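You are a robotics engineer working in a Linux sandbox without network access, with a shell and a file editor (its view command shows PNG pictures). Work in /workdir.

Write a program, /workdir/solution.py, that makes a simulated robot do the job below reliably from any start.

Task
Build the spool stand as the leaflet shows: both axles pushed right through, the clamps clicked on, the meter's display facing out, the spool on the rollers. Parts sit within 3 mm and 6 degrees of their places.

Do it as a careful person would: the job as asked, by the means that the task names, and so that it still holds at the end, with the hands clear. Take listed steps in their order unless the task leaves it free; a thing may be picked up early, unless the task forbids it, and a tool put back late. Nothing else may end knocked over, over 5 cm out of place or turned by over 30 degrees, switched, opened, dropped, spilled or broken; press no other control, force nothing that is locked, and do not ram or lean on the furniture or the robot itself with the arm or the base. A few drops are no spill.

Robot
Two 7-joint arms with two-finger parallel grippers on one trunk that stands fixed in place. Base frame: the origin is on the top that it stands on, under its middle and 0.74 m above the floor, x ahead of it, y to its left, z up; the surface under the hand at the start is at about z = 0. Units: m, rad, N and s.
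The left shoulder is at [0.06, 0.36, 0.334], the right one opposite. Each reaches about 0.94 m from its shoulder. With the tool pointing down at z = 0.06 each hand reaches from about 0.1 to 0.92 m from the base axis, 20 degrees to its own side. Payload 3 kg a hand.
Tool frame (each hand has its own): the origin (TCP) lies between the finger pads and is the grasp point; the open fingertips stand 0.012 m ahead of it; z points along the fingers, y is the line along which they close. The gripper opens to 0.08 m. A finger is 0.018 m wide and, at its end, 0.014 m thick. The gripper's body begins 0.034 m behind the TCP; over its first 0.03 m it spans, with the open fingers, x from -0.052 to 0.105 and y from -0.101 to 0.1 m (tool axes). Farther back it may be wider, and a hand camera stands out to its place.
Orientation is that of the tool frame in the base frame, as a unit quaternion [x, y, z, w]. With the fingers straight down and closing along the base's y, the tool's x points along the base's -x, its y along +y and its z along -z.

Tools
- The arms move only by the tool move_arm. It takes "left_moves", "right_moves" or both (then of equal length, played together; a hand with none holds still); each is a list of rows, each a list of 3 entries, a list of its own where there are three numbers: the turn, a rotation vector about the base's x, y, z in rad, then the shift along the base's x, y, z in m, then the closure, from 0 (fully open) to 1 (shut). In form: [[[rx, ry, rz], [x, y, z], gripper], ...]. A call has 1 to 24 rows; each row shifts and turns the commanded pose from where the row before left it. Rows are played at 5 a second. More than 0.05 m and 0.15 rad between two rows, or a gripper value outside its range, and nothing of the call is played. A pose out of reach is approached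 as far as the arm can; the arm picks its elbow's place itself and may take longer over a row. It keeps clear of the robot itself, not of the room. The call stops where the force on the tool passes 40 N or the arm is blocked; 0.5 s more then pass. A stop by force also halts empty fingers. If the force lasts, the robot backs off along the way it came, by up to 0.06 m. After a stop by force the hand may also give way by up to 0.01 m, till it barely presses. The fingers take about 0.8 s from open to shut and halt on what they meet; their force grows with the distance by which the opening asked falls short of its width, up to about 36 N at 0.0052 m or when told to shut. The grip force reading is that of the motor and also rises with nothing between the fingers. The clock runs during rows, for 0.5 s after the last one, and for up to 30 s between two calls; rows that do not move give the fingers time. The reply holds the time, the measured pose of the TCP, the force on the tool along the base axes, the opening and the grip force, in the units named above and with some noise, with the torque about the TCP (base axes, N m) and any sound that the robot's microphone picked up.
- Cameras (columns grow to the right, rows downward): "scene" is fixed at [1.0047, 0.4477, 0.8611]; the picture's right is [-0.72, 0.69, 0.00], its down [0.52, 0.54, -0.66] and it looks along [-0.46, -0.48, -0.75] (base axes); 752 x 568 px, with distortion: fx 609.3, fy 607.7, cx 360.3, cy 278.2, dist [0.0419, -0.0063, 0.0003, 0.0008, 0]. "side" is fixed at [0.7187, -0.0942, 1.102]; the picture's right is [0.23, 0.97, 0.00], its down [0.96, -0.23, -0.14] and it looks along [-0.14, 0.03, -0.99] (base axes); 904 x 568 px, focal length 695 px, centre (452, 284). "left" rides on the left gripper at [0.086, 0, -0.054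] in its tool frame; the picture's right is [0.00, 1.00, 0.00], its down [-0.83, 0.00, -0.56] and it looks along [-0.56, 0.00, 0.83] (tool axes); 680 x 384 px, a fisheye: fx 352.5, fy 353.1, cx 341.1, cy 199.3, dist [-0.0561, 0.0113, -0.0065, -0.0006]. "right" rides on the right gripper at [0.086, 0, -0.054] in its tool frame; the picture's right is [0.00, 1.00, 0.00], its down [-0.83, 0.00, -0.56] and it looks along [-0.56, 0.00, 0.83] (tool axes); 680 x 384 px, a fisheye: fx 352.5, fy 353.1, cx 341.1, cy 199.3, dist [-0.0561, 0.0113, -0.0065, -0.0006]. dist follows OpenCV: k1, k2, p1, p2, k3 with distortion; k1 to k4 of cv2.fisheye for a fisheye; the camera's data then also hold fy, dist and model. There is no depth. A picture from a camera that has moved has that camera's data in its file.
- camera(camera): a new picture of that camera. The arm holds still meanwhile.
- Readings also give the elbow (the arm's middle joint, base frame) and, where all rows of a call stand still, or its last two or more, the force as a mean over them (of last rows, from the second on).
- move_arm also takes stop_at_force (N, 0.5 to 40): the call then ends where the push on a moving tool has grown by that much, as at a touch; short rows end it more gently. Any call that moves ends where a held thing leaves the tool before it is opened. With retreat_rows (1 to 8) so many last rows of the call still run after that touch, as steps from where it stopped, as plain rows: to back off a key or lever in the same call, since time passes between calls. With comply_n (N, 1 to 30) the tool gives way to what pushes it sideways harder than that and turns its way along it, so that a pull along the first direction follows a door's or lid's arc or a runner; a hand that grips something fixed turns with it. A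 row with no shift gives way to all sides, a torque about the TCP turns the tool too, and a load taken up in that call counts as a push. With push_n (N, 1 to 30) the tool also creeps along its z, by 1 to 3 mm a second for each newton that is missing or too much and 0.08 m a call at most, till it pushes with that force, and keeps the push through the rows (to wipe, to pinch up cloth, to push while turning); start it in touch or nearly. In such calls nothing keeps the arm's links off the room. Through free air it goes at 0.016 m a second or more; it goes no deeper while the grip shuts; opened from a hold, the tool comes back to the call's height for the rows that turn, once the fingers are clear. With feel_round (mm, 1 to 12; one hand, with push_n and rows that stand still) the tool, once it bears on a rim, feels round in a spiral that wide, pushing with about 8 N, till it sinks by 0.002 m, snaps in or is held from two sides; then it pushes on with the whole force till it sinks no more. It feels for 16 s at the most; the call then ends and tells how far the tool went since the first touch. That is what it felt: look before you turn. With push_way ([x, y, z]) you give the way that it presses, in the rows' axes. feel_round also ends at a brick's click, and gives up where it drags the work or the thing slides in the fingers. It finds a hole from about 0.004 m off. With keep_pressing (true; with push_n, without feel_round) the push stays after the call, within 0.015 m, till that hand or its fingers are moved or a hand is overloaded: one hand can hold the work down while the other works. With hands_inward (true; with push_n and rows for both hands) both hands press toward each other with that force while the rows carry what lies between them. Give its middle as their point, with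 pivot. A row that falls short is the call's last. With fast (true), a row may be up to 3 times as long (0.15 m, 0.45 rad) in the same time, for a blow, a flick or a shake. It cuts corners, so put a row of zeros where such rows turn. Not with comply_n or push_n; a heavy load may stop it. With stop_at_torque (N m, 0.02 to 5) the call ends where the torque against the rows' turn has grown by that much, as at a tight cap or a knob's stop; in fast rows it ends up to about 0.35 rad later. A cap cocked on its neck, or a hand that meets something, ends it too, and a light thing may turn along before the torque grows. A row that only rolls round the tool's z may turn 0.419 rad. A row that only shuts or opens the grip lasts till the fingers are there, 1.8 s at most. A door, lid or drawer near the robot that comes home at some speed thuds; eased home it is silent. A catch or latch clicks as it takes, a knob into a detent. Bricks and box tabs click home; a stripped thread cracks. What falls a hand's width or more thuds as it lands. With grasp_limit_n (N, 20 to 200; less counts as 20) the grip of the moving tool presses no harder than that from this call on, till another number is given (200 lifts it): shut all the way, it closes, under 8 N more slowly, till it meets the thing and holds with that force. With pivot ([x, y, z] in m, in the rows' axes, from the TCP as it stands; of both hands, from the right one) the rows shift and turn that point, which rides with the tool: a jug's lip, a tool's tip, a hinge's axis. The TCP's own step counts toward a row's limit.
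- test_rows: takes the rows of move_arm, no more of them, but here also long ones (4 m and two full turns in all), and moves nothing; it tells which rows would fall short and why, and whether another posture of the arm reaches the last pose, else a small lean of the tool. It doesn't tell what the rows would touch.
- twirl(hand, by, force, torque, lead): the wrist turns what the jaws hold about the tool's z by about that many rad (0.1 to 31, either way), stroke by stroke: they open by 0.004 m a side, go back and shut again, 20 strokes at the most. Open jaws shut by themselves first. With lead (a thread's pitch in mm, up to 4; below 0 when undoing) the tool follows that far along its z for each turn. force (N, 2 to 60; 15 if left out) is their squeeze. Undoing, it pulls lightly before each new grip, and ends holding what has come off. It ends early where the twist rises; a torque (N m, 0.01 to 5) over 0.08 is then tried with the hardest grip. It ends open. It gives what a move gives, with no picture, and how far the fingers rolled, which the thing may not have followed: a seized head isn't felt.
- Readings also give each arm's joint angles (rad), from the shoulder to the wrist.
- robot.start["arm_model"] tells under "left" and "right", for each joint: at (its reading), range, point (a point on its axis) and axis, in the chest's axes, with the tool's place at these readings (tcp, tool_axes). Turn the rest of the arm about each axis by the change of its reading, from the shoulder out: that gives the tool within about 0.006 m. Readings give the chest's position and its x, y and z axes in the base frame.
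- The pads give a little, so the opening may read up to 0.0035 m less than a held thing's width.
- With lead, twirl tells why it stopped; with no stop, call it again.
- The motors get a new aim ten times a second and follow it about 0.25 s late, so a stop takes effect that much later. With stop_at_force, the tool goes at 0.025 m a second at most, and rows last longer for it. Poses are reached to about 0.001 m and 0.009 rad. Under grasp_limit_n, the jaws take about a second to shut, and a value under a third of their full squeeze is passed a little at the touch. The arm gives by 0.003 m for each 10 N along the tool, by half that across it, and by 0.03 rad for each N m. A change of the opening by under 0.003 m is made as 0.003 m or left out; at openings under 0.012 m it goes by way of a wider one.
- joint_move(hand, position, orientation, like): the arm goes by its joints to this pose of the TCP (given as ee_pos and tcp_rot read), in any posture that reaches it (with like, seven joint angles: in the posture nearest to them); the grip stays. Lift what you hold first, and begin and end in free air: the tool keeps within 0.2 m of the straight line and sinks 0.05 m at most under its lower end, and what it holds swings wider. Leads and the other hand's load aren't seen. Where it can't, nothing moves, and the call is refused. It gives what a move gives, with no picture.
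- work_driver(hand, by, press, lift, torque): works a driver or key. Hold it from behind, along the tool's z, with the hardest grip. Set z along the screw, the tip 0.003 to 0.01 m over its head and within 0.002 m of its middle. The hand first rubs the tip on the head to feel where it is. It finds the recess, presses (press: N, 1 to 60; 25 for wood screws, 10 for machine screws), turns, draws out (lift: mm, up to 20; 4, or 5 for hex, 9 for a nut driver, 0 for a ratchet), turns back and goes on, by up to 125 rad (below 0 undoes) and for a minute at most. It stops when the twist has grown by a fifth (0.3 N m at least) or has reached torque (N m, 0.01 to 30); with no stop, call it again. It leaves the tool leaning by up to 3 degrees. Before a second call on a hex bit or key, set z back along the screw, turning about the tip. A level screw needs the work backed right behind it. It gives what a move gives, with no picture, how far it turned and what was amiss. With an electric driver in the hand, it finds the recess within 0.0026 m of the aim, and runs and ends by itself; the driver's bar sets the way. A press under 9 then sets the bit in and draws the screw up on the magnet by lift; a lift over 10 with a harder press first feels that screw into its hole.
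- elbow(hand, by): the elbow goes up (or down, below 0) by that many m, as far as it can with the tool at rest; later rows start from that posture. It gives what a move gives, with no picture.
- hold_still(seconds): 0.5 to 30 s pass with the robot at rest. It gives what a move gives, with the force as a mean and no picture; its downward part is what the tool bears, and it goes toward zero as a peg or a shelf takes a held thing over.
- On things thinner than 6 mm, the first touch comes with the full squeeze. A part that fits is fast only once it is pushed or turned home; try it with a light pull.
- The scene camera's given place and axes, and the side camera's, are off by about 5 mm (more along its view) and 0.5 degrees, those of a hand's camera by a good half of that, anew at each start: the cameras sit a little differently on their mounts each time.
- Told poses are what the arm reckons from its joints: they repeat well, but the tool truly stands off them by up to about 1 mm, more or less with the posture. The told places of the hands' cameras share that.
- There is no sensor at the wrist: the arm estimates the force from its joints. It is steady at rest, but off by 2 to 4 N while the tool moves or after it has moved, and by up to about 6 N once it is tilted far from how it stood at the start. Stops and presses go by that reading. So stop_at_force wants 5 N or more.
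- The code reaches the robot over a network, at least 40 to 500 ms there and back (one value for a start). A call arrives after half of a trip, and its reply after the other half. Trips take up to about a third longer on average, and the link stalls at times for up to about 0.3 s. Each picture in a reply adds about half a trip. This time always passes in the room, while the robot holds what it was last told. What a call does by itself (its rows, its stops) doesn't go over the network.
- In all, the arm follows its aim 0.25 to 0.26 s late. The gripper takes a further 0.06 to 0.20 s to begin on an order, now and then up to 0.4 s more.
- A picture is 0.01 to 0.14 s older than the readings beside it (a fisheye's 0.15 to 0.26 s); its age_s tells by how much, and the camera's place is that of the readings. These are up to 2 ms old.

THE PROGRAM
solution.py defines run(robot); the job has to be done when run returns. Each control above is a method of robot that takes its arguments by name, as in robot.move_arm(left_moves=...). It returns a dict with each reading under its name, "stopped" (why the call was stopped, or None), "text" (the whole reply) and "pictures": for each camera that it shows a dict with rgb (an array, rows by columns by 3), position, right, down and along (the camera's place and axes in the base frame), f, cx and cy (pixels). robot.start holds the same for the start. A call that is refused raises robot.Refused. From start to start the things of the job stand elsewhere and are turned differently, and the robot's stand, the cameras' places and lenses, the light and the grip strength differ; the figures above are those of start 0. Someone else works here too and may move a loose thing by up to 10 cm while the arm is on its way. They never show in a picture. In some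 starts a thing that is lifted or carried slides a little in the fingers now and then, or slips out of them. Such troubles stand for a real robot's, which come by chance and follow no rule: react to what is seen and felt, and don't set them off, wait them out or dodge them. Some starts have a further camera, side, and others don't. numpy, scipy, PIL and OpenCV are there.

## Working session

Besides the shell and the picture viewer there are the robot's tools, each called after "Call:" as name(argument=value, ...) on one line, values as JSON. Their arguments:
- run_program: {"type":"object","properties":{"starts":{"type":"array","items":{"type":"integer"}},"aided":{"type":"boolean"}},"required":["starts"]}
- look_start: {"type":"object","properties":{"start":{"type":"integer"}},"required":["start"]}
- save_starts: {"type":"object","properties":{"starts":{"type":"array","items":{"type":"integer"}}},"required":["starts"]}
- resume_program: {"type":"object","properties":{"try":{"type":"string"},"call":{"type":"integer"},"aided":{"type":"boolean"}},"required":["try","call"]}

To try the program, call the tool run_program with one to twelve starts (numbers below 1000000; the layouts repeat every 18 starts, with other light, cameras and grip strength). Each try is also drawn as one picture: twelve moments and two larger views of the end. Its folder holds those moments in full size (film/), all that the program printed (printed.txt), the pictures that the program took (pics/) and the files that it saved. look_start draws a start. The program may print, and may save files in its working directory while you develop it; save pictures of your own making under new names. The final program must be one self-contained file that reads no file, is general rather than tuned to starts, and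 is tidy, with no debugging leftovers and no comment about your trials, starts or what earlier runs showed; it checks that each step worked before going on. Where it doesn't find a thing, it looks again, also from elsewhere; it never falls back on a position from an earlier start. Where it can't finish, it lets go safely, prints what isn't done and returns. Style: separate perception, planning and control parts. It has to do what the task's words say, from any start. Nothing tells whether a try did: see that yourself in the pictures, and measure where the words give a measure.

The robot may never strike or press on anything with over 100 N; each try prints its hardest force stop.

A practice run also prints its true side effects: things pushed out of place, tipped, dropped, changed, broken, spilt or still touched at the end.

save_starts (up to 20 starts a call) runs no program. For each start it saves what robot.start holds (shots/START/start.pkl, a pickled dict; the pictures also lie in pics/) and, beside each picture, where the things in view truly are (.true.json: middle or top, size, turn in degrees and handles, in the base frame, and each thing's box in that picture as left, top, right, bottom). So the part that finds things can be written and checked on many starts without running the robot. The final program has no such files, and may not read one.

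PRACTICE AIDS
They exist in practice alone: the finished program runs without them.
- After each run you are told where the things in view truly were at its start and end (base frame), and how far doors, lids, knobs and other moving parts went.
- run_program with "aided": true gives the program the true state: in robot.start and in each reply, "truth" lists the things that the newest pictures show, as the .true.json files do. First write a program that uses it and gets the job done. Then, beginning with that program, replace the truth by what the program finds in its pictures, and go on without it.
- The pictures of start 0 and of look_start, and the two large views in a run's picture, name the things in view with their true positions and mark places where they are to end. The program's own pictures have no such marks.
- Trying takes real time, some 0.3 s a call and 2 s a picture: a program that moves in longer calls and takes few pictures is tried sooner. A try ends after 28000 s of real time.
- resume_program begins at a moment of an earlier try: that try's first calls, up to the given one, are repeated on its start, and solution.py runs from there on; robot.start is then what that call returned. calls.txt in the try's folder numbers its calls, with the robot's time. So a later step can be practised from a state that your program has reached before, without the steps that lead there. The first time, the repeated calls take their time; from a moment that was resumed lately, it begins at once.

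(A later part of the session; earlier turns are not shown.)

```bash
cd /workdir && cat src/70_planning.py src/80_control.py
```

```text
# ---------------------------------------------------------------------------------------------
# Planning: routes, viewpoints and grasps
# ---------------------------------------------------------------------------------------------

def tilt(pose):
    """The angle between the fingers and straight down."""
    return float(np.arccos(np.clip(-pose[2, 2], -1, 1)))


def backed(pose, by):
    """The tool's pose drawn back along its fingers."""
    return moved(pose, -by * pose[:3, 2])


def cheapest(options, extra, most=3000):
    """Of (cost, option) pairs, the option that costs least with its extra cost, which is slow to find."""
    best, least = None, np.inf
    for cost, option in sorted(options, key=lambda pair: pair[0])[:most]:
        if cost < least and cost + (more := extra(option)) < least:
            best, least = option, cost + more
    return best


def plan_route(arm, goal, posture, obstacles, floor):
    """Poses that take the tool to a goal on a straight line seen from above, as low over a floor as is safe."""
    count = 2 + int(max(distance(arm.aim, goal) / 0.025, np.abs(posture - arm.joints).max() / 0.12))
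    shares = np.linspace(0, 1, count)[:, None]
    poses = arm.chain.forward(arm.joints + shares * (posture - arm.joints))[2]
    poses[:, :3, 3] = arm.aim[:3, 3] + shares * (goal - arm.aim)[:3, 3]
    poses[0], poses[-1] = arm.aim, goal
    rises = np.zeros(count)
    for k, pose in enumerate(poses):
        while True:
            bodies = arm.bodies(moved(pose, rises[k] * Z))
            if min(body.corners[:, 2].min() for body in bodies) > floor and clearance(bodies, obstacles, 0.02) > 0.011:
                break
            rises[k] += 0.008
            if pose[2, 3] + rises[k] > 0.5:
                raise Trouble("there is no free way for the hand")
    heights = poses[:, 2, 3] + rises
    heights = np.max([np.r_[heights[0], heights[:-1]], heights, np.r_[heights[1:], heights[-1]]], axis=0)
    if rises.any():
        poses[:, 2, 3] = np.minimum(np.maximum.accumulate(heights), np.maximum.accumulate(heights[::-1])[::-1])
    return [*poses, goal]


def view_pose(target, far, rotation):
    """The tool's pose with which its camera looks at a point from so far away."""
    return make_pose(target - rotation @ (CAMERA + far * SIGHT), rotation)


def plan_view(arms, target, far, obstacles, unlike=(), sides=(), lowest=0.0):
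    """An arm and a pose to look at a point, if possible from one of some sides and unlike some earlier pictures."""
    rotations = [yaw @ turn(lean * DEG * Y) @ DOWN for yaw in turns(Z, 12) for lean in (-15, 5, 25, 45)]
    poses = np.array([view_pose(target, far, rotation) for rotation in rotations])
    sights = poses[:, :3, :3] @ SIGHT
    costs = sum((8 * np.maximum(sights @ unit(target - picture.eye) - 0.7, 0) for picture in unlike), 3 * (1 + sights[:, 2]))
    costs = costs + 6 * np.min([1 + sights @ side for side in (sides if len(sides) else [0 * Z])], axis=0)
    options = []
    for arm in arms:
        postures, strains = arm.chain.postures(poses, obstacles)
        efforts = costs + strains + 0.15 * np.abs(postures - arm.joints).sum(1) + 0.1 * (1 + poses[:, 0, 0])
        options += [(effort, (arm, pose)) for effort, pose in zip(efforts, poses) if np.isfinite(effort) and pose[2, 3] > lowest]
    screens = [body for body in obstacles if body.gap_to_points(target[None], MM) > 0]

    def blocked(view):
        arm, pose = view
        eye = carry(pose, CAMERA)
        if clearance(arm.bodies(pose), obstacles, 0.03) < 0.02:
            return np.inf
        return 8 * any(body.hides(eye, (target + 0.03 * unit(eye - target))[None]) for body in screens)

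    view = cheapest(options, blocked)
    if not view:
        raise Trouble("there is no place to look from")
    return view


@dataclass(eq=False)
class Grasp:
    """The tool's pose in a part's frame, with its grip and with how little it is liked."""
    pose: np.ndarray
    grip: Grip
    cost: float = 0.0

    def as_measured(self, part, tool):
        """The grasp that a tool really has on a part, which the pads keep centred and square."""
        change = invert(part.pose @ self.pose) @ tool
        rotation = turn(turn_between(np.eye(4), change) * Y)
        return Grasp(self.pose @ make_pose(change[:3, 3] * (1, 0, 1), rotation), self.grip)


@lru_cache(maxsize=None)
def grasps_of(kind):
    """All grasps on a kind of part; those that hold its bulk out of the camera's sight cost more."""
    grasps = []
    for grip in kind.grips:
        for sign, spin, back in itertools.product(SIGNS, turns(Y, 24), grip.backs):
            pose = make_pose(np.array(grip.spot) * MM, turn(swing(Y, sign * grip.axis)) @ spin)
            unseen = max(0.0, -carry(invert(pose), kind.shape.middle)[0] - 15 * MM)
            grasps.append(Grasp(backed(pose, back * MM), grip, grip.cost + 0.3 * grip.backs.index(back) + 100 * unseen))
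    return grasps


class Site:
    """A part's pose among obstacles, and the shifts by which it is brought there or taken away."""

    def __init__(self, body, alike, shifts, obstacles):
        self.body, self.alike, self.shifts, self.obstacles = body, alike, shifts, obstacles
        self.rooms = {}

    def room(self, tool, grip):
        """The room (mm) that open jaws can leave on each side of the part, and a cost for how tight it all is."""
        key = (tool.round(4) + 0.0).tobytes(), grip.width
        if key not in self.rooms:
            self.rooms[key] = self._room(tool, grip)
        return self.rooms[key]

    def _room(self, tool, grip):
        def keep(hands, obstacles, margin):
            return all(clearance([hand], obstacles, margin * MM) >= margin * MM for hand in hands)

        closed = [Body(hand_shape(int(grip.width)), moved(tool, shift)) for shift in self.shifts]
        if keep(closed, self.obstacles, -1):
            for room, margin, cost in ((grip.room, 2.5, 0), (5, 1.5, 0.3), (3, 0.2, 1.5), (3, -1, 5)):
                opened = (Body(hand_shape(opening_for(grip, room)), backed(tool, by)) for by in (0, 0.015, 0.04))
                if keep(opened, [self.body, *self.obstacles], margin):
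                    return room, cost + sum(1.5 * (not keep(closed, self.obstacles, gap)) for gap in (0.5, 2))
        return 0, np.inf

    def reaches(self, arms, grasps):
        """The ways in which the arms can reach grasps on the part, as upright as its like poses allow."""
        poses = np.array([self.body.pose @ make_pose(rotation=alike) for alike in self.alike])
        tools = poses @ np.array([grasp.pose for grasp in grasps])[:, None]
        downs = -tools[..., 2, 2]
        which, like = np.nonzero((downs > np.cos(64 * DEG)) & (downs > downs.max(1, keepdims=True) - 0.04))
        tools, reaches = tools[which, like], []
        _, first, same = np.unique(tools.round(4).reshape(-1, 16) + 0.0, True, True, axis=0)
        for arm in arms if len(tools) else ():
            postures, strains = arm.chain.postures(tools[first], self.obstacles)
            costs = (strains + 0.05 * np.abs(postures - arm.joints).sum(1))[same.ravel()]
            reaches += [Reach(arm, grasps[k], tool, cost + 3 * tilt(tool) ** 2, self)
                        for k, tool, cost in zip(which, tools, costs) if np.isfinite(cost)]
        return reaches


def opening_for(grip, room):
    return int(min(grip.width + 2 * room, WIDEST))


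@dataclass(eq=False)
class Reach:
    """An arm's tool at a grasp on a part."""
    arm: "Arm"
    grasp: Grasp
    tool: np.ndarray
    cost: float
    site: Site

    @property
    def opening(self):
        return opening_for(self.grasp.grip, self.site.room(self.tool, self.grasp.grip)[0])

    @property
    def tightness(self):
        return self.site.room(self.tool, self.grasp.grip)[1] if self.site else 0.0


def pick_reaches(arms, part, scene):
    """The ways to pick a part up; those like one that has missed it cost more."""
    reaches = Site(part, [np.eye(3)], [scene.way_out(part)], scene.obstacles(part)).reaches(arms, grasps_of(part.kind))
    for reach, missed in itertools.product(reaches, part.missed):
        reach.cost += 2 * np.exp(-distance(reach.tool, missed) / 0.012 - angle(reach.tool, missed) / 3)
    return reaches


def seat_site(part, step, scene):
    seat = scene.seat(step)
    out = -seat[:3, :3] @ step.way * MM
    return Site(Body(part.shape, moved(seat, out * step.drop)), part.kind.alike,
                [out * step.depth / 2, out * step.depth, step.rise * Z], scene.obstacles(part))


def seat_reaches(arms, part, step, scene):
    """The ways in which the arms can seat a part."""
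    reaches = seat_site(part, step, scene).reaches(arms, grasps_of(part.kind))
    return [reach for reach in reaches if np.isfinite(reach.tightness)]


def easiest(reaches):
    """The reach that costs least among those that have room, or None."""
    return cheapest([(reach.grasp.cost + reach.cost, reach) for reach in reaches], lambda reach: reach.tightness)


def plan_direct(picks, seats):
    """A reach to pick a part up with, with which the same hand can also seat it."""
    seats_by_grasp = {}
    for seat in seats:
        seats_by_grasp.setdefault((seat.arm, seat.grasp), []).append(seat)
    options = [(pick.grasp.cost + pick.cost + seat.cost, (pick, seat))
               for pick in picks for seat in seats_by_grasp.get((pick.arm, pick.grasp), ())]
    pair = cheapest(options, lambda pair: np.inf if np.isinf(pair[0].tightness) else sum(r.tightness for r in pair))
    return pair and pair[0]


def plan_seat(arm, step, scene):
    """The reach with which a hand can seat the part that it holds."""
    return easiest(seat_site(arm.load, step, scene).reaches([arm], [arm.grasp]))


def free_spots(part, scene, count):
    """Places on the board, well apart, with room round them and not far from a part; each with a cost."""
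    spots = carry(scene.board, flat_grid(np.linspace(-0.08, 0.08, 5), np.linspace(-0.36, 0.36, 37), 0.015).reshape(-1, 3))
    free = np.min([body.shape.distance(carry(invert(body.pose), spots)) for body in scene.bodies(part)], axis=0)
    costs = 1.2 * np.linalg.norm(spots - part.middle, axis=1) - 40 * np.minimum(free, part.shape.radius + 0.03)
    for _ in range(count):
        spot = spots[costs.argmin()]
        yield costs.min(), spot
        costs[np.linalg.norm(spots - spot, axis=1) < 0.05] = np.inf


def plan_rest(arm, part, grasp, scene, seats=None):
    """The reach with which a hand can put a part down on the board; if given, so that it can be taken to some seats."""
    obstacles, options = scene.obstacles(part), []
    for (cost, spot), fall in itertools.product(free_spots(part, scene, 4), (1, 5, 15)):
        for pose in resting_poses(part.kind, spot, BOARD_TOP + fall * MM, part.kind.rests):
            site = Site(Body(part.shape, pose), part.kind.alike, [0.02 * Z], obstacles)
            reaches = site.reaches([arm], [grasp])
            if reaches and site.body.gap(scene.bodies(part), 8 * MM) >= 8 * MM:
                options += [(cost + fall + reach.cost, reach) for reach in reaches]

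    def hindrance(reach):
        if seats is not None and np.isfinite(reach.tightness):
            arms, grasps = (list(dict.fromkeys(column)) for column in zip(*((s.arm, s.grasp) for s in seats)))
            if not plan_direct(reach.site.reaches(arms, grasps), seats):
                return np.inf
        return reach.tightness

    return cheapest(options, hindrance, 150) if seats is None or seats else None


def plan_by_board(picks, seats, part, scene):
    """A reach to pick a part up with, to put it down again in a way in which it can be taken to its seat."""
    def stands(pick):
        return min((alike @ pick.grasp.pose[:3, 2])[2] for alike in part.kind.alike) < -0.6

    picks = sorted(filter(stands, picks), key=lambda pick: pick.grasp.cost + pick.cost)
    picks = itertools.islice((pick for pick in picks if pick.tightness < 2), 4)
    return next((pick for pick in picks if plan_rest(pick.arm, part, pick.grasp, scene, seats)), None)


def hands_fit(giving, taking):
    """Whether a second hand can take a part from the first; the fingers may come close, the rest may not."""
    for by, margin in ((0.0, 1.5 * MM), (0.012, 1.5 * MM), (0.04, 8 * MM)):
        for still, moving in ((giving, taking), (taking, giving)):
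            holding = Body(hand_shape(int(still.grip.width)), still.pose)
            coming = Body(hand_shape(opening_for(moving.grip, 6)), backed(moving.pose, by))
            if holding.gap([coming], margin) < margin:
                return False
    return Body(HAND_BODY, giving.pose).gap([Body(HAND_BODY, taking.pose)], 10 * MM) >= 10 * MM


def plan_meeting(giver, giving, taker, taking, shape, scene):
    """The pose, low over a free piece of the board, in which a part can be handed over; None if there is none."""
    left, right = (grasp.pose[:3, 2] for grasp in (giving, taking)[::1 if giver.side == "left" else -1])
    upright = turn(swing(unit(right - left), Y))
    obstacles = scene.obstacles()
    spots = carry(scene.board, [(0.02, y, z) for y in (-0.22, -0.14, 0, 0.14, 0.22) for z in (0.12, 0.16, 0.21)])
    risks = [15 * spot[2] + sum(3 if part is scene.base else 0.4 for part in scene.parts if not part.held
                                and part.gap_to_points(spot[None] * (1, 1, 0), 1) < 0.05) for spot in spots]
    rotations = [turn(yaw * DEG * Z) @ roll @ upright for yaw in (-30, 0, 30) for roll in turns(Y, 12)]
    poses = np.array([make_pose(spot - r @ shape.middle, r) for spot in spots for r in rotations])
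    costs = np.repeat(risks, len(rotations))
    hands = [(arm, backed(grasp.pose, by)) for arm, grasp in ((giver, giving), (taker, taking)) for by in (0, 0.12)]
    for arm, tool in hands:
        tools = poses @ tool
        worth = np.isfinite(costs) & (tools[:, 2, 2] < 0.15)
        costs[~worth] = np.inf
        if worth.any():
            costs[worth] += arm.chain.postures(tools[worth], obstacles)[1]

    def blocked(pose):
        bodies = [Body(hand_shape(WIDEST), pose @ tool) for _, tool in hands]
        return np.inf if clearance([Body(shape, pose), *bodies], obstacles, 0.02) < 0.02 else 0

    return cheapest([pair for pair in zip(costs, poses) if np.isfinite(pair[0])], blocked, 150)


def plan_handover(picks, seats, shape, scene):
    """A reach to pick a part up with, one of the other arm to seat it with, and the pose to pass it in; or None."""
    def fitting(reaches, most):
        best = {}
        for reach in sorted(reaches, key=lambda reach: reach.grasp.cost + reach.cost):
            if len(best) < most and (reach.arm, reach.grasp) not in best and np.isfinite(reach.tightness):
                best[reach.arm, reach.grasp] = reach
        return [(reach.grasp.cost + reach.cost + reach.tightness, reach) for reach in best.values()]

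    options = []
    for (first, pick), (second, seat) in itertools.product(fitting(picks, 60), fitting(seats, 120)):
        giving, taking = pick.grasp.pose, seat.grasp.pose
        facing = giving[:3, 2] @ taking[:3, 2]
        if pick.arm is not seat.arm and facing < 0.3:
            options.append((first + second + abs(facing + 0.5) - 20 * distance(giving, taking), pick, seat))
    fits = (pair for _, *pair in sorted(options, key=lambda option: option[0])[:600]
            if hands_fit(pair[0].grasp, pair[1].grasp))
    for pick, seat in itertools.islice(fits, 12):
        meeting = plan_meeting(pick.arm, pick.grasp, seat.arm, seat.grasp, shape, scene)
        if meeting is not None:
            return pick, seat, meeting
    return None


# ---------------------------------------------------------------------------------------------
# Control
# ---------------------------------------------------------------------------------------------

def tool_at_start(robot, side):
    return make_pose(robot.start[f"{side}_ee_pos"], Rotation.from_quat(robot.start[f"{side}_tcp_rot"]).as_matrix())


class Blocked(Trouble):
    """An arm has met something that it should not have met."""


class Slip(Trouble):
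    """A part has left the hand."""

    def __init__(self, part):
        super().__init__(f"the {part.kind.name} slipped out of the hand")
        self.part = part


class Arm:
    """One arm with its gripper and camera, and the part that it holds."""

    def __init__(self, robot, side):
        start = robot.start
        self.robot, self.side, self.reply = robot, side, start
        chest = make_pose(start["chest position"], Rotation.from_matrix(start["chest axes"]).as_matrix().T)
        self.chain = Chain(start["arm_model"][side], chest)
        self.aim, self.opening, self.mount = self.pose, WIDEST, np.eye(4)
        self.load, self.grasp, self.misses, self.clicked, self.parked = None, None, 0, False, False

    def read(self, name):
        return np.array(self.reply[f"{self.side}_{name}"])

    @property
    def pose(self):
        return make_pose(self.read("ee_pos"), Rotation.from_quat(self.read("tcp_rot")).as_matrix())

    @property
    def joints(self):
        return self.read("joint angles")

    @property
    def width(self):
        return float(self.read("grip_width")) / MM

    @property
    def holds(self):
        """Whether the jaws stand as far apart as the grasp is wide."""
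        return 0.6 * self.grasp.grip.width < self.width < self.grasp.grip.width + 3

    def bodies(self, pose):
        """The hand and its load with the tool at a pose."""
        hand = Body(hand_shape(round(max(self.width, self.opening))), pose)
        return [hand, Body(self.load.shape, pose @ invert(self.grasp.pose))] if self.load else [hand]

    def command(self, name, **arguments):
        try:
            self.reply = getattr(self.robot, name)(**arguments)
        except self.robot.Refused as refusal:
            raise Trouble(f"the robot refused: {refusal}") from refusal
        self.clicked |= "snap" in self.reply["text"]

    def raise_elbow(self):
        self.command("elbow", hand=self.side, by=0.3)

    def photograph(self):
        return self.robot.camera(camera=self.side)["pictures"][self.side]

    def look(self):
        return Picture(self.photograph(), self.mount, [Body(fingers_shape(round(self.width)), self.pose)])

    def play(self, poses, step=0.045, wait=0, touch=None):
        """Moves the tool through poses. With `touch` (N) it stops at a touch, and tells whether it got through."""
        rows, closure = [], 1 - self.opening / WIDEST
        for start, end in zip([self.aim, *poses], poses):
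            rotation, shift = turn_between(start, end), (end - start)[:3, 3]
            count = int(np.ceil(max(np.linalg.norm(shift) / step, np.linalg.norm(rotation) / 0.14) - 1e-6))
            rows += [[(rotation / count).tolist(), (shift / count).tolist(), closure] for _ in range(count)]
        rows += [[[0, 0, 0], [0, 0, 0], closure]] * wait
        stopped, options, self.parked = None, {"stop_at_force": touch} if touch else {}, False
        while rows and not stopped:
            self.command("move_arm", **{f"{self.side}_moves": rows[:24]}, **options)
            rows, stopped = rows[24:], self.reply["stopped"]
        self.aim = poses[-1] if len(poses) else self.aim
        fell_short = distance(self.aim, self.pose) > 0.02
        if stopped or fell_short:
            self.aim = self.pose
        if self.load:
            self.load.pose = self.pose @ invert(self.grasp.pose)
            if not self.holds or "left the tool" in (stopped or ""):
                part, self.load = self.load, None
                raise Slip(part)
        if stopped and not (touch and "as much as was asked" in stopped):
            raise Blocked(f"the {self.side} arm was {stopped}")
        if fell_short and not stopped:
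            raise Trouble(f"the {self.side} arm fell short")
        return not stopped

    def shift(self, vector, **options):
        return self.play([moved(self.aim, vector)], **options)

    def settle(self, goal, way, within):
        """Corrects the aim until the tool and its load read as being in line with a pose."""
        marks = carry(invert(self.pose), self.load.corners) if self.load else np.zeros((1, 3))
        for _ in range(5):
            shift, rotation = (goal - self.pose)[:3, 3], turn_between(self.pose, goal)
            if np.linalg.norm(np.cross(carry(goal, marks) - carry(self.pose, marks), way), axis=1).max() < within:
                return
            rotation *= np.abs(rotation) > 0.35 * DEG
            self.play([moved(self.aim, 0.8 * (shift - way * (shift @ way)), 0.6 * rotation)], wait=1)

    def set_jaws(self, opening):
        self.opening = opening
        self.play([], wait=2)

    def take(self, part, grasp):
        """Closes in on a part from a little way back, and grips it."""
        goal, opening = part.pose @ grasp.pose, self.opening
        self.play([backed(goal, 0.03)], step=0.01, wait=1)
        self.settle(goal, goal[:3, 2], 0.7 * MM)
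        self.shift(goal[:3, 2] * (goal[:3, 2] @ (goal - self.pose)[:3, 3]), step=0.004, wait=1, touch=8)
        self.grasp = grasp.as_measured(part, self.pose)
        if distance(self.pose, goal) < 3.5 * MM:
            self.set_jaws(0)
            if self.holds:
                self.load, self.misses, self.clicked = part, 0, False
                part.held, part.missed = True, ()
                return
        part.missed += (goal,)
        self.let_go(opening)
        raise Trouble(f"the {self.side} hand missed the {part.kind.name}")

    def let_go(self, opening):
        """Opens the jaws and draws back along the fingers."""
        if self.load:
            self.load.held, self.load = False, None
        self.set_jaws(opening)
        self.shift(-0.045 * self.aim[:3, 2], step=0.012, wait=2)
```

```bash
cd /workdir && cat src/90_job.py; cat dev/hooks.py dev/chaos.py dev/sub.py
```

```text
# ---------------------------------------------------------------------------------------------
# The job
# ---------------------------------------------------------------------------------------------

# Where on the board the hands look to see all of the bench.
SURVEY = [(-0.09, 0.05), (0.08, 0.17), (-0.09, 0.29), (0.08, 0.41),
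          (0.08, -0.41), (-0.09, -0.29), (0.08, -0.17), (-0.09, -0.05)]
# By how many mm a part is set off its reckoned way, try after try, after each look; then it is gripped anew.
NUDGES = np.array([[(0, 0), (1.2, 0), (-1.2, 0), (0, 1.2), (0, -1.2)],
                   [(0, 0), (1.3, 1.3), (-1.3, -1.3), (1.3, -1.3), (-1.3, 1.3)]])
# How high over the bench a hand travels: with a load, which may slip, and without one.
LOW, HIGH = 0.028, 0.15
# How many moves a step may take before the job is given up.
PATIENCE = 14


class Job:
    def __init__(self, robot):
        self.robot = robot
        self.arms = [Arm(robot, side) for side in ("left", "right")]
        self.scene = Scene([Picture(data) for data in robot.start["pictures"].values()])

    def other(self, arm):
        return self.arms[arm is self.arms[0]]

    def go(self, arm, goal, floor=LOW, wait=2):
        """Takes a hand to a pose over whatever is in the way; if it meets something, it backs off to the middle."""
        obstacles = self.scene.obstacles()
        postures, strains = arm.chain.postures(goal[None], obstacles)
        if not np.isfinite(strains[0]):
            raise Trouble(f"the {arm.side} arm can't reach there")
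        try:
            arm.play(plan_route(arm, goal, postures[0], obstacles, floor), wait=wait)
        except Blocked:
            arm.shift(0.05 * unit(carry(self.scene.board, 0.4 * Z) - arm.aim[:3, 3]), step=0.02)
            raise
        if abs(arm.joints[2]) > abs(postures[0, 2]) + 0.3:
            arm.raise_elbow()

    def park(self, arm):
        """Clears a hand away to its own side."""
        if not arm.parked:
            self.go(arm, make_pose((0.48, 0.42 if arm.side == "left" else -0.40, 0.33), DOWN), HIGH, wait=0)
            arm.parked = True

    # Looking

    def look_at(self, target, far, arms=None, **wishes):
        """A picture of a point from above, by an empty hand."""
        arms = [arm for arm in arms or self.arms if not arm.load]
        arm, pose = plan_view(arms, target, far, self.scene.obstacles(), **wishes)
        self.park(self.other(arm))
        self.go(arm, pose, HIGH)
        return arm.look()

    def survey(self):
        """Looks the bench over with both hands, and finds out how their cameras sit."""
        shots = {arm: [(self.robot.start["pictures"][arm.side], tool_at_start(self.robot, arm.side))] for arm in self.arms}
        for x, y in SURVEY:
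            target = carry(self.scene.board, (x, y, 0))
            for arm in self.arms[::1 if y > 0 else -1]:
                try:
                    _, pose = plan_view([arm], target, 0.41, self.scene.obstacles(), lowest=0.28)
                except Trouble:
                    continue
                self.park(self.other(arm))
                arm.opening = WIDEST
                self.go(arm, pose, HIGH)
                shots[arm].append((arm.photograph(), arm.pose))
                break
        pictures = []
        for arm in self.arms:
            arm.mount = find_mount(shots[arm])
            NOTE("mount", None, arm.mount, 0, arm.side)
            pictures += [Picture(data, arm.mount, [Body(fingers_shape(WIDEST), tool)]) for data, tool in shots[arm][1:]]
        self.scene.search_all(pictures)
        return pictures

    def look_round(self, place, far, count):
        """Pictures of a place from different sides."""
        pictures = []
        with contextlib.suppress(Trouble):
            for _ in range(count):
                pictures.append(self.look_at(place, far, unlike=pictures))
        return pictures

    def overviews(self, kind):
        """Pictures of where a part was last, and then of the whole bench."""
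        for part in [part for part in self.scene.lost if part.kind is kind][-1:]:
            yield self.look_round(part.middle * (1, 1, 0) + 0.03 * Z, 0.33, 2), 2
        yield self.survey(), 5

    def hunt(self, kind):
        """Looks for a missing part, and takes a close look at whatever might be it."""
        scene, missing = self.scene, self.scene.missing(kind)
        for pictures, count in self.overviews(kind):
            for place in likely_places(kind, scene.views(pictures), scene.board, count) if pictures else ():
                if scene.missing(kind) == missing:
                    scene.search(kind, self.look_round(place, 0.2 + kind.shape.radius, 3), thorough=True)
            if scene.missing(kind) < missing:
                return

    def find_stand(self, picture):
        """Finds the stand in a picture or, if it has moved out of that, in pictures from elsewhere."""
        scene = self.scene
        if not scene.follow_stand([picture]):
            if not scene.search_stand([picture]):
                scene.search_stand(self.look_round(scene.base.middle, 0.35, 2))
            raise Trouble("the stand is not where it was")

    def see_display(self, meter, picture):
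        """Looks at both faces of the meter, as far as they can be seen, until its display shows."""
        orient_meter(meter, picture, self.scene.bodies(meter))
        for facing in (meter.pose[:3, 0], -meter.pose[:3, 0]):
            if not meter.display_seen and abs(facing[2]) < 0.7:
                picture = self.look_at(meter.middle, 0.22, sides=[facing])
                self.scene.confirm(meter, [picture], 3)
                orient_meter(meter, picture, self.scene.bodies(meter))

    def show_display(self, arm):
        """Holds the meter up before the other hand's camera, to see which way round it is."""
        meter, viewer = arm.load, self.other(arm)
        for side, spin in itertools.product((1, -1), turns(X, 4)):
            view = view_pose(METER.shape.middle, 0.2, spin @ turn(swing(SIGHT, -side * X)))
            meeting = plan_meeting(arm, arm.grasp, viewer, Grasp(view, None), meter.shape, self.scene)
            if meeting is not None and not meter.display_seen:
                self.go(arm, meeting @ arm.grasp.pose)
                self.measure_grasp(arm, arm.look())
                self.come_up(viewer, meeting @ view)
                orient_meter(meter, viewer.look(), arm.bodies(arm.pose)[:1])
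                arm.grasp = Grasp(invert(meter.pose) @ arm.pose, arm.grasp.grip)
                self.draw_away(viewer)
        if not meter.display_seen:
            raise Trouble("the meter's display is not to be seen")

    # Handling

    def plan_pick(self, part, step):
        """The reach to pick a part up with: to seat it at once or, failing that, to get it into another grasp."""
        picks, seats = pick_reaches(self.arms, part, self.scene), seat_reaches(self.arms, part, step, self.scene)
        return (plan_direct(picks, seats) or part.rested < 3 and plan_by_board(picks, seats, part, self.scene)
                or (plan_handover(picks, seats, part.shape, self.scene) or [easiest(picks)])[0])

    def look_over(self, part, step):
        """A picture of a part from the side on which a jaw will touch it, if that can be told."""
        far, picture = 0.22 + part.shape.radius, None
        if reach := self.plan_pick(part, step):
            with contextlib.suppress(Trouble):
                picture = self.look_at(part.middle, far, [reach.arm], sides=np.outer(SIGNS, reach.tool[:3, 1]), lowest=HIGH)
        picture = picture or self.look_at(part.middle, far, lowest=HIGH)
        self.scene.confirm(part, [picture], 4)
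        return picture

    def fetch(self, step):
        """Picks up the nearest part for a step, unless that turns out to sit in one of its places already."""
        scene = self.scene
        if scene.missing(step.kind):
            self.hunt(step.kind)
        if not scene.loose(step.kind):
            raise Trouble(f"no {step.kind.name} is to be seen")
        part = min(scene.loose(step.kind), key=lambda part: distance(part.pose, scene.seat(step)))
        overview = self.look_over(part, step)
        if part.kind is METER:
            self.see_display(part, overview)
        for other in STEPS:
            if other.kind is part.kind and not other.clicks and not self.done(other) and scene.in_place(part, other):
                scene.put(part, other)
                return
        reach = self.plan_pick(part, step)
        if not reach:
            raise Trouble(f"there is no way to take hold of the {part.kind.name}")
        arm, planned = reach.arm, part.pose
        self.park(self.other(arm))
        arm.opening = reach.opening
        self.go(arm, backed(reach.tool, 0.045), HIGH if arm.parked else LOW)
        scene.confirm(part, [overview, arm.look()], 2.5)
        if distance(planned, part.pose) > 8 * MM:
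            raise Trouble(f"the {part.kind.name} has moved")
        way_out = scene.way_out(part)
        arm.take(part, reach.grasp)
        arm.shift(way_out, step=0.008)

    def set_down(self, arm, seats=None):
        """Lowers the load on to the board and lets it go, if there is a place for it; tells whether there was."""
        reach = plan_rest(arm, arm.load, arm.grasp, self.scene, seats)
        if reach:
            self.go(arm, moved(reach.tool, 0.03 * Z))
            arm.shift(-0.018 * Z, step=0.01)
            arm.shift(-0.015 * Z, step=1.5 * MM, touch=6)
            arm.load.rested += 1
            arm.let_go(reach.opening)
        return bool(reach)

    def regrip(self, arm, step):
        """Gets the load out of a grasp that does not serve: by way of the board, or of the other hand."""
        seats = seat_reaches(self.arms, arm.load, step, self.scene)
        if not (arm.load.rested < 3 and self.set_down(arm, seats) or self.hand_over(arm, seats) or self.set_down(arm)):
            raise Trouble("there is no place to put it down")

    def come_up(self, arm, goal):
        """Brings a hand to the other one, along its fingers."""
        self.go(arm, backed(goal, 0.075), HIGH, wait=0)
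        arm.play([goal], step=0.02, wait=2)

    def draw_away(self, arm):
        arm.shift(-0.075 * arm.aim[:3, 2], step=0.03)
        self.park(arm)

    def hand_over(self, giver, seats):
        """Passes a part to the other hand, if that one can take it in a way to seat it; tells whether it could."""
        part, taker = giver.load, self.other(giver)
        plan = plan_handover([Reach(giver, giver.grasp, giver.pose, 0.0, None)], seats, part.shape, self.scene)
        if not plan:
            return False
        _, reach, meeting = plan
        self.go(giver, meeting @ giver.grasp.pose)
        if self.measure_grasp(giver, giver.look()) > 2.5 * MM:
            raise Trouble(f"the {part.kind.name} has slid in the hand")
        taker.opening = opening_for(reach.grasp.grip, 6)
        self.come_up(taker, backed(part.pose @ reach.grasp.pose, 0.045))
        try:
            part.pose, found = fit_edges(part, [taker.look()], giver.bodies(giver.pose)[:1], (2, 2, 2, 1, 1, 1))
            NOTE("hand", part, part.pose, found, 0)
            taker.take(part, reach.grasp)
        except Trouble:
            self.draw_away(taker)
            raise
        giver.load = None
        giver.let_go(opening_for(giver.grasp.grip, 6))
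        self.draw_away(giver)
        return True

    def measure_grasp(self, arm, picture):
        """Finds a hand's load in its own picture; gives how far that is from where it was thought to be."""
        part, before = arm.load, arm.load.corners
        self.scene.fit_load(part, picture, arm.pose)
        arm.grasp = Grasp(invert(part.pose) @ arm.pose, arm.grasp.grip)
        return np.linalg.norm(part.corners - before, axis=1).max()

    def take_bearings(self, arm):
        """Finds the stand and the hand's load in one picture."""
        picture = arm.look()
        self.find_stand(picture)
        self.measure_grasp(arm, picture)

    def line_up(self, arm, step):
        """Holds a part over its place; gives the reach that seats it, or None if the hand's grasp has none."""
        for count in range(5):
            reach = plan_seat(arm, step, self.scene)
            view = reach and moved(reach.tool, step.rise * Z)
            if not reach or count and distance(view, arm.pose) < 8 * MM and angle(view, arm.pose) < 5 * DEG:
                return reach
            self.go(arm, view)
            self.take_bearings(arm)
        raise Trouble("the part does not stay put in the hand")

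    def insert(self, arm, step, reach):
        """Takes a part into its place and lets it go; if it does not go in, it is drawn out again."""
        part, axes = arm.load, self.scene.base.pose[:3, :3]
        way = axes @ step.way
        entry = moved(reach.tool, -way * (step.depth - step.drop + 2) * MM)
        over = moved(entry, (arm.aim - entry)[2, 3] * Z)
        arm.play([over, moved(entry, -way * 3 * MM)], step=0.02, wait=1)
        for nudge in NUDGES[arm.misses] @ (axes[:, 0], np.cross(way, axes[:, 0])) * MM:
            arm.settle(moved(entry, nudge), way, 0.6 * MM)
            outside = arm.aim
            arrived = self.push(arm, step, reach.tool, way)
            if arrived and (step.clicks or self.followed(arm, step)):
                arm.let_go(reach.opening)
                return self.check_seated(arm, part, step)
            arm.play([outside], step=0.008, wait=1)
            if arrived:
                break
        arm.misses += 1
        arm.play([over], step=0.02)
        raise Trouble(f"the {part.kind.name} did not go in")

    @staticmethod
    def push(arm, step, goal, way):
        """Pushes a part along its way; tells whether the hand got to its goal, and the part clicked if it has to."""
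        def short():
            return way @ (goal - arm.pose)[:3, 3] / MM

        arm.shift((short() + step.beyond) * MM * way, step=step.pace * MM, wait=1, touch=step.touch)
        NOTE("push", arm.load, arm.load.pose, short(), (arm.reply["stopped"], arm.read("force"), invert(goal) @ arm.pose))
        if not step.clicks:
            return short() < step.slack
        if short() < step.slack:
            arm.shift(16 * MM * way, step=1.5 * MM, touch=26)
            NOTE("click", arm.load, arm.load.pose, arm.clicked, (arm.reply["stopped"], arm.read("force")))
            arm.play([arm.pose], wait=1)
        return arm.clicked

    def followed(self, arm, step):
        """Whether a part has gone into its place with the hand, and has not been pushed back between the pads."""
        picture = arm.look()
        self.scene.follow_stand([picture])
        self.scene.fit_load(arm.load, picture, arm.pose)
        return self.scene.in_place(arm.load, step, step.drop + step.slack)

    def check_seated(self, arm, part, step):
        picture = arm.look()
        self.find_stand(picture)
        if not self.scene.fit_seated(part, step, picture):
            raise Trouble(f"the {part.kind.name} does not sit in its place")
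        self.scene.put(part, step)

    def advance(self, step):
        """Makes the next move that a step needs, from how things stand."""
        arm = next((arm for arm in self.arms if arm.load), None)
        if arm:
            self.park(self.other(arm))
        if not self.scene.base:
            self.hunt(BASE)
        elif not arm:
            self.fetch(step)
        elif step.kind is METER and not arm.load.display_seen:
            self.show_display(arm)
        elif arm.misses < len(NUDGES) and (reach := self.line_up(arm, step)):
            self.insert(arm, step, reach)
        else:
            self.regrip(arm, step)

    def done(self, step):
        return any(part.step is step for part in self.scene.parts)

    def carry_out(self, step):
        for _ in range(PATIENCE):
            try:
                self.advance(step)
            except Trouble as trouble:
                print(f"{step.kind.name}: {trouble}")
                NOTE("trouble", None, None, 0, str(trouble))
                if isinstance(trouble, Slip):
                    self.scene.forget(trouble.part)
            if self.done(step):
                return
        raise Trouble(f"the {step.kind.name} could not be put in")

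    def build(self):
        self.survey()
        for kind in filter(self.scene.missing, KINDS):
            self.hunt(kind)
        for step in STEPS:
            while not self.done(step):
                self.carry_out(step)

    def stand_back(self):
        """Puts down what is held, and takes the hands away."""
        for arm in sorted(self.arms, key=lambda arm: bool(arm.load)):
            for _ in range(3):
                with contextlib.suppress(Trouble):
                    if arm.load:
                        self.set_down(arm)
                    self.park(arm)


def run(robot):
    job = Job(robot)
    try:
        job.build()
    except Trouble as trouble:
        print(f"Stopped: {trouble}. Not done:", ", ".join(step.kind.name for step in STEPS if not job.done(step)))
    finally:
        job.stand_back()


# ---- development hooks (not part of the final program)
import pickle as _pk, traceback as _tb, time as _tm
_LOG = []; _NOTES = []
def _pack(r):
    r = dict(r)
    r["pictures"] = {k: dict(v, rgb=cv2.imencode(".png", np.asarray(v["rgb"]), [cv2.IMWRITE_PNG_COMPRESSION, 1])[1]) for k, v in (r.get("pictures") or {}).items()}
    return r
class _Rec:
    def __init__(s, robot):
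        s._r = robot; s.start = robot.start; s.Refused = robot.Refused; _LOG.append(("start", {}, _pack(robot.start)))
    def __getattr__(s, n):
        def f(**k):
            r = getattr(s._r, n)(**k); _LOG.append((n, k, _pack(r))); return r
        return f
def NOTE(what, part, pose, a, b):
    _NOTES.append((len(_LOG) - 1, what, part and part.kind.name, None if pose is None else pose.copy(), a, b))
_run = run
def run(robot):
    t = _tm.process_time()
    try: _run(_Rec(robot))
    except Exception: print(_tb.format_exc()[-900:])
    finally:
        _pk.dump((_LOG, _NOTES), open("log.pkl", "wb"))
        print("calls", len(_LOG) - 1, "pics", sum(c[0] == "camera" for c in _LOG), "cpu %.0f" % (_tm.process_time() - t))
_work_on = Job.advance
def _state(job):
    s = job.scene
    return dict(board=s.board, leaflet=[b.pose for b in s.leaflet], parked=[a.parked for a in job.arms],
                parts=[(p.kind.name, p.pose.copy(), p.step and STEPS.index(p.step), p.held, p.display_seen) for p in s.parts],
                arms=[({k: v for k, v in a.reply.items() if k.startswith(a.side)}, a.aim, a.opening, a.mount, a.load and s.parts.index(a.load),
                       a.load and (a.grasp.pose, next(i for i, g in enumerate(a.load.kind.grips) if g is a.grasp.grip))) for a in job.arms])
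def _w(job, step):
    try: _work_on(job, step)
    finally: _NOTES.append((len(_LOG) - 1, "state", None, None, STEPS.index(step), _state(job)))
Job.advance = _w


# ---- drop harness (development only): lets parts fall on their first carry
_P, _ONLY = 0.6, None
_rng = None; _doom = {}; _seen = set()
_take = Arm.take
def _t(arm, part, grasp):
    global _rng
    _take(arm, part, grasp)
    _rng = _rng or np.random.default_rng(int(arm.robot.start["pictures"]["scene"]["rgb"].astype(int).sum()) % 100000)
    _doom.pop(arm.side, None)
    if _STEP not in _seen and (_ONLY is None or part.kind.name in _ONLY) and _rng.random() < _P:
        _doom[arm.side] = [0.02 + _rng.random() ** 1.5 * 1.0 * distance(part.pose, _JOB.scene.seat(_STEP)), part]
    _seen.add(_STEP)
Arm.take = _t
_command = Arm.command
def _c(arm, name, **k):
    key = f"{arm.side}_moves"
    if name == "move_arm" and arm.load and arm.side in _doom and _doom[arm.side][1] is arm.load and "stop_at_force" not in k:
        rows = k[key]
        for i, row in enumerate(rows):
            _doom[arm.side][0] -= np.linalg.norm(row[1])
            if _doom[arm.side][0] < 0:
                g = 1 - min(80, arm.width + 10) / 80
                rest = (rows[i:] + [[[0, 0, 0], [0, 0, 0], 1]] * 3)[:3]
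                _command(arm, name, **{key: (rows[:i] + [[r[0], r[1], g] for r in rest])[-24:]})
                del _doom[arm.side]; NOTE("drop", arm.load, None, 0, 0)
                arm.reply = dict(arm.reply, stopped="the held thing left the tool")
                return
    _command(arm, name, **k)
Arm.command = _c
_carry_out = Job.carry_out
def _co(job, step):
    global _STEP, _JOB
    _STEP, _JOB = step, job
    try: _carry_out(job, step)
    except Trouble as e:
        print("FAILED STEP", STEPS.index(step), e); NOTE("failed", None, None, 0, str(e))
        job.stand_back()
        if step.kind in (CHEEK, BASE): raise
        for p in job.scene.loose(step.kind)[:0]: pass
        job.scene.parts.append(Part(step.kind.shape, job.scene.seat(step), step.kind, step))
Job.carry_out = _co
print = lambda *a, _p=print: _p(*a) if not str(a[0]).endswith("slipped out of the hand") else None
import glob
def sub(f,a,b,n=1):
    f=glob.glob(f'/workdir/src/{f}*')[0]; s=open(f).read(); assert s.count(a)>=1,(f,a); assert n==0 or s.count(a)==n,(f,a,s.count(a)); open(f,'w').write(s.replace(a,b))
def between(f,a,b,new):
    """replaces from the start of a up to (not including) b; b=None: to the end"""
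    f=glob.glob(f'/workdir/src/{f}*')[0]; s=open(f).read(); i=s.index(a); j=len(s) if b is None else s.index(b,i+1); open(f,'w').write(s[:i]+new+s[j:])
```

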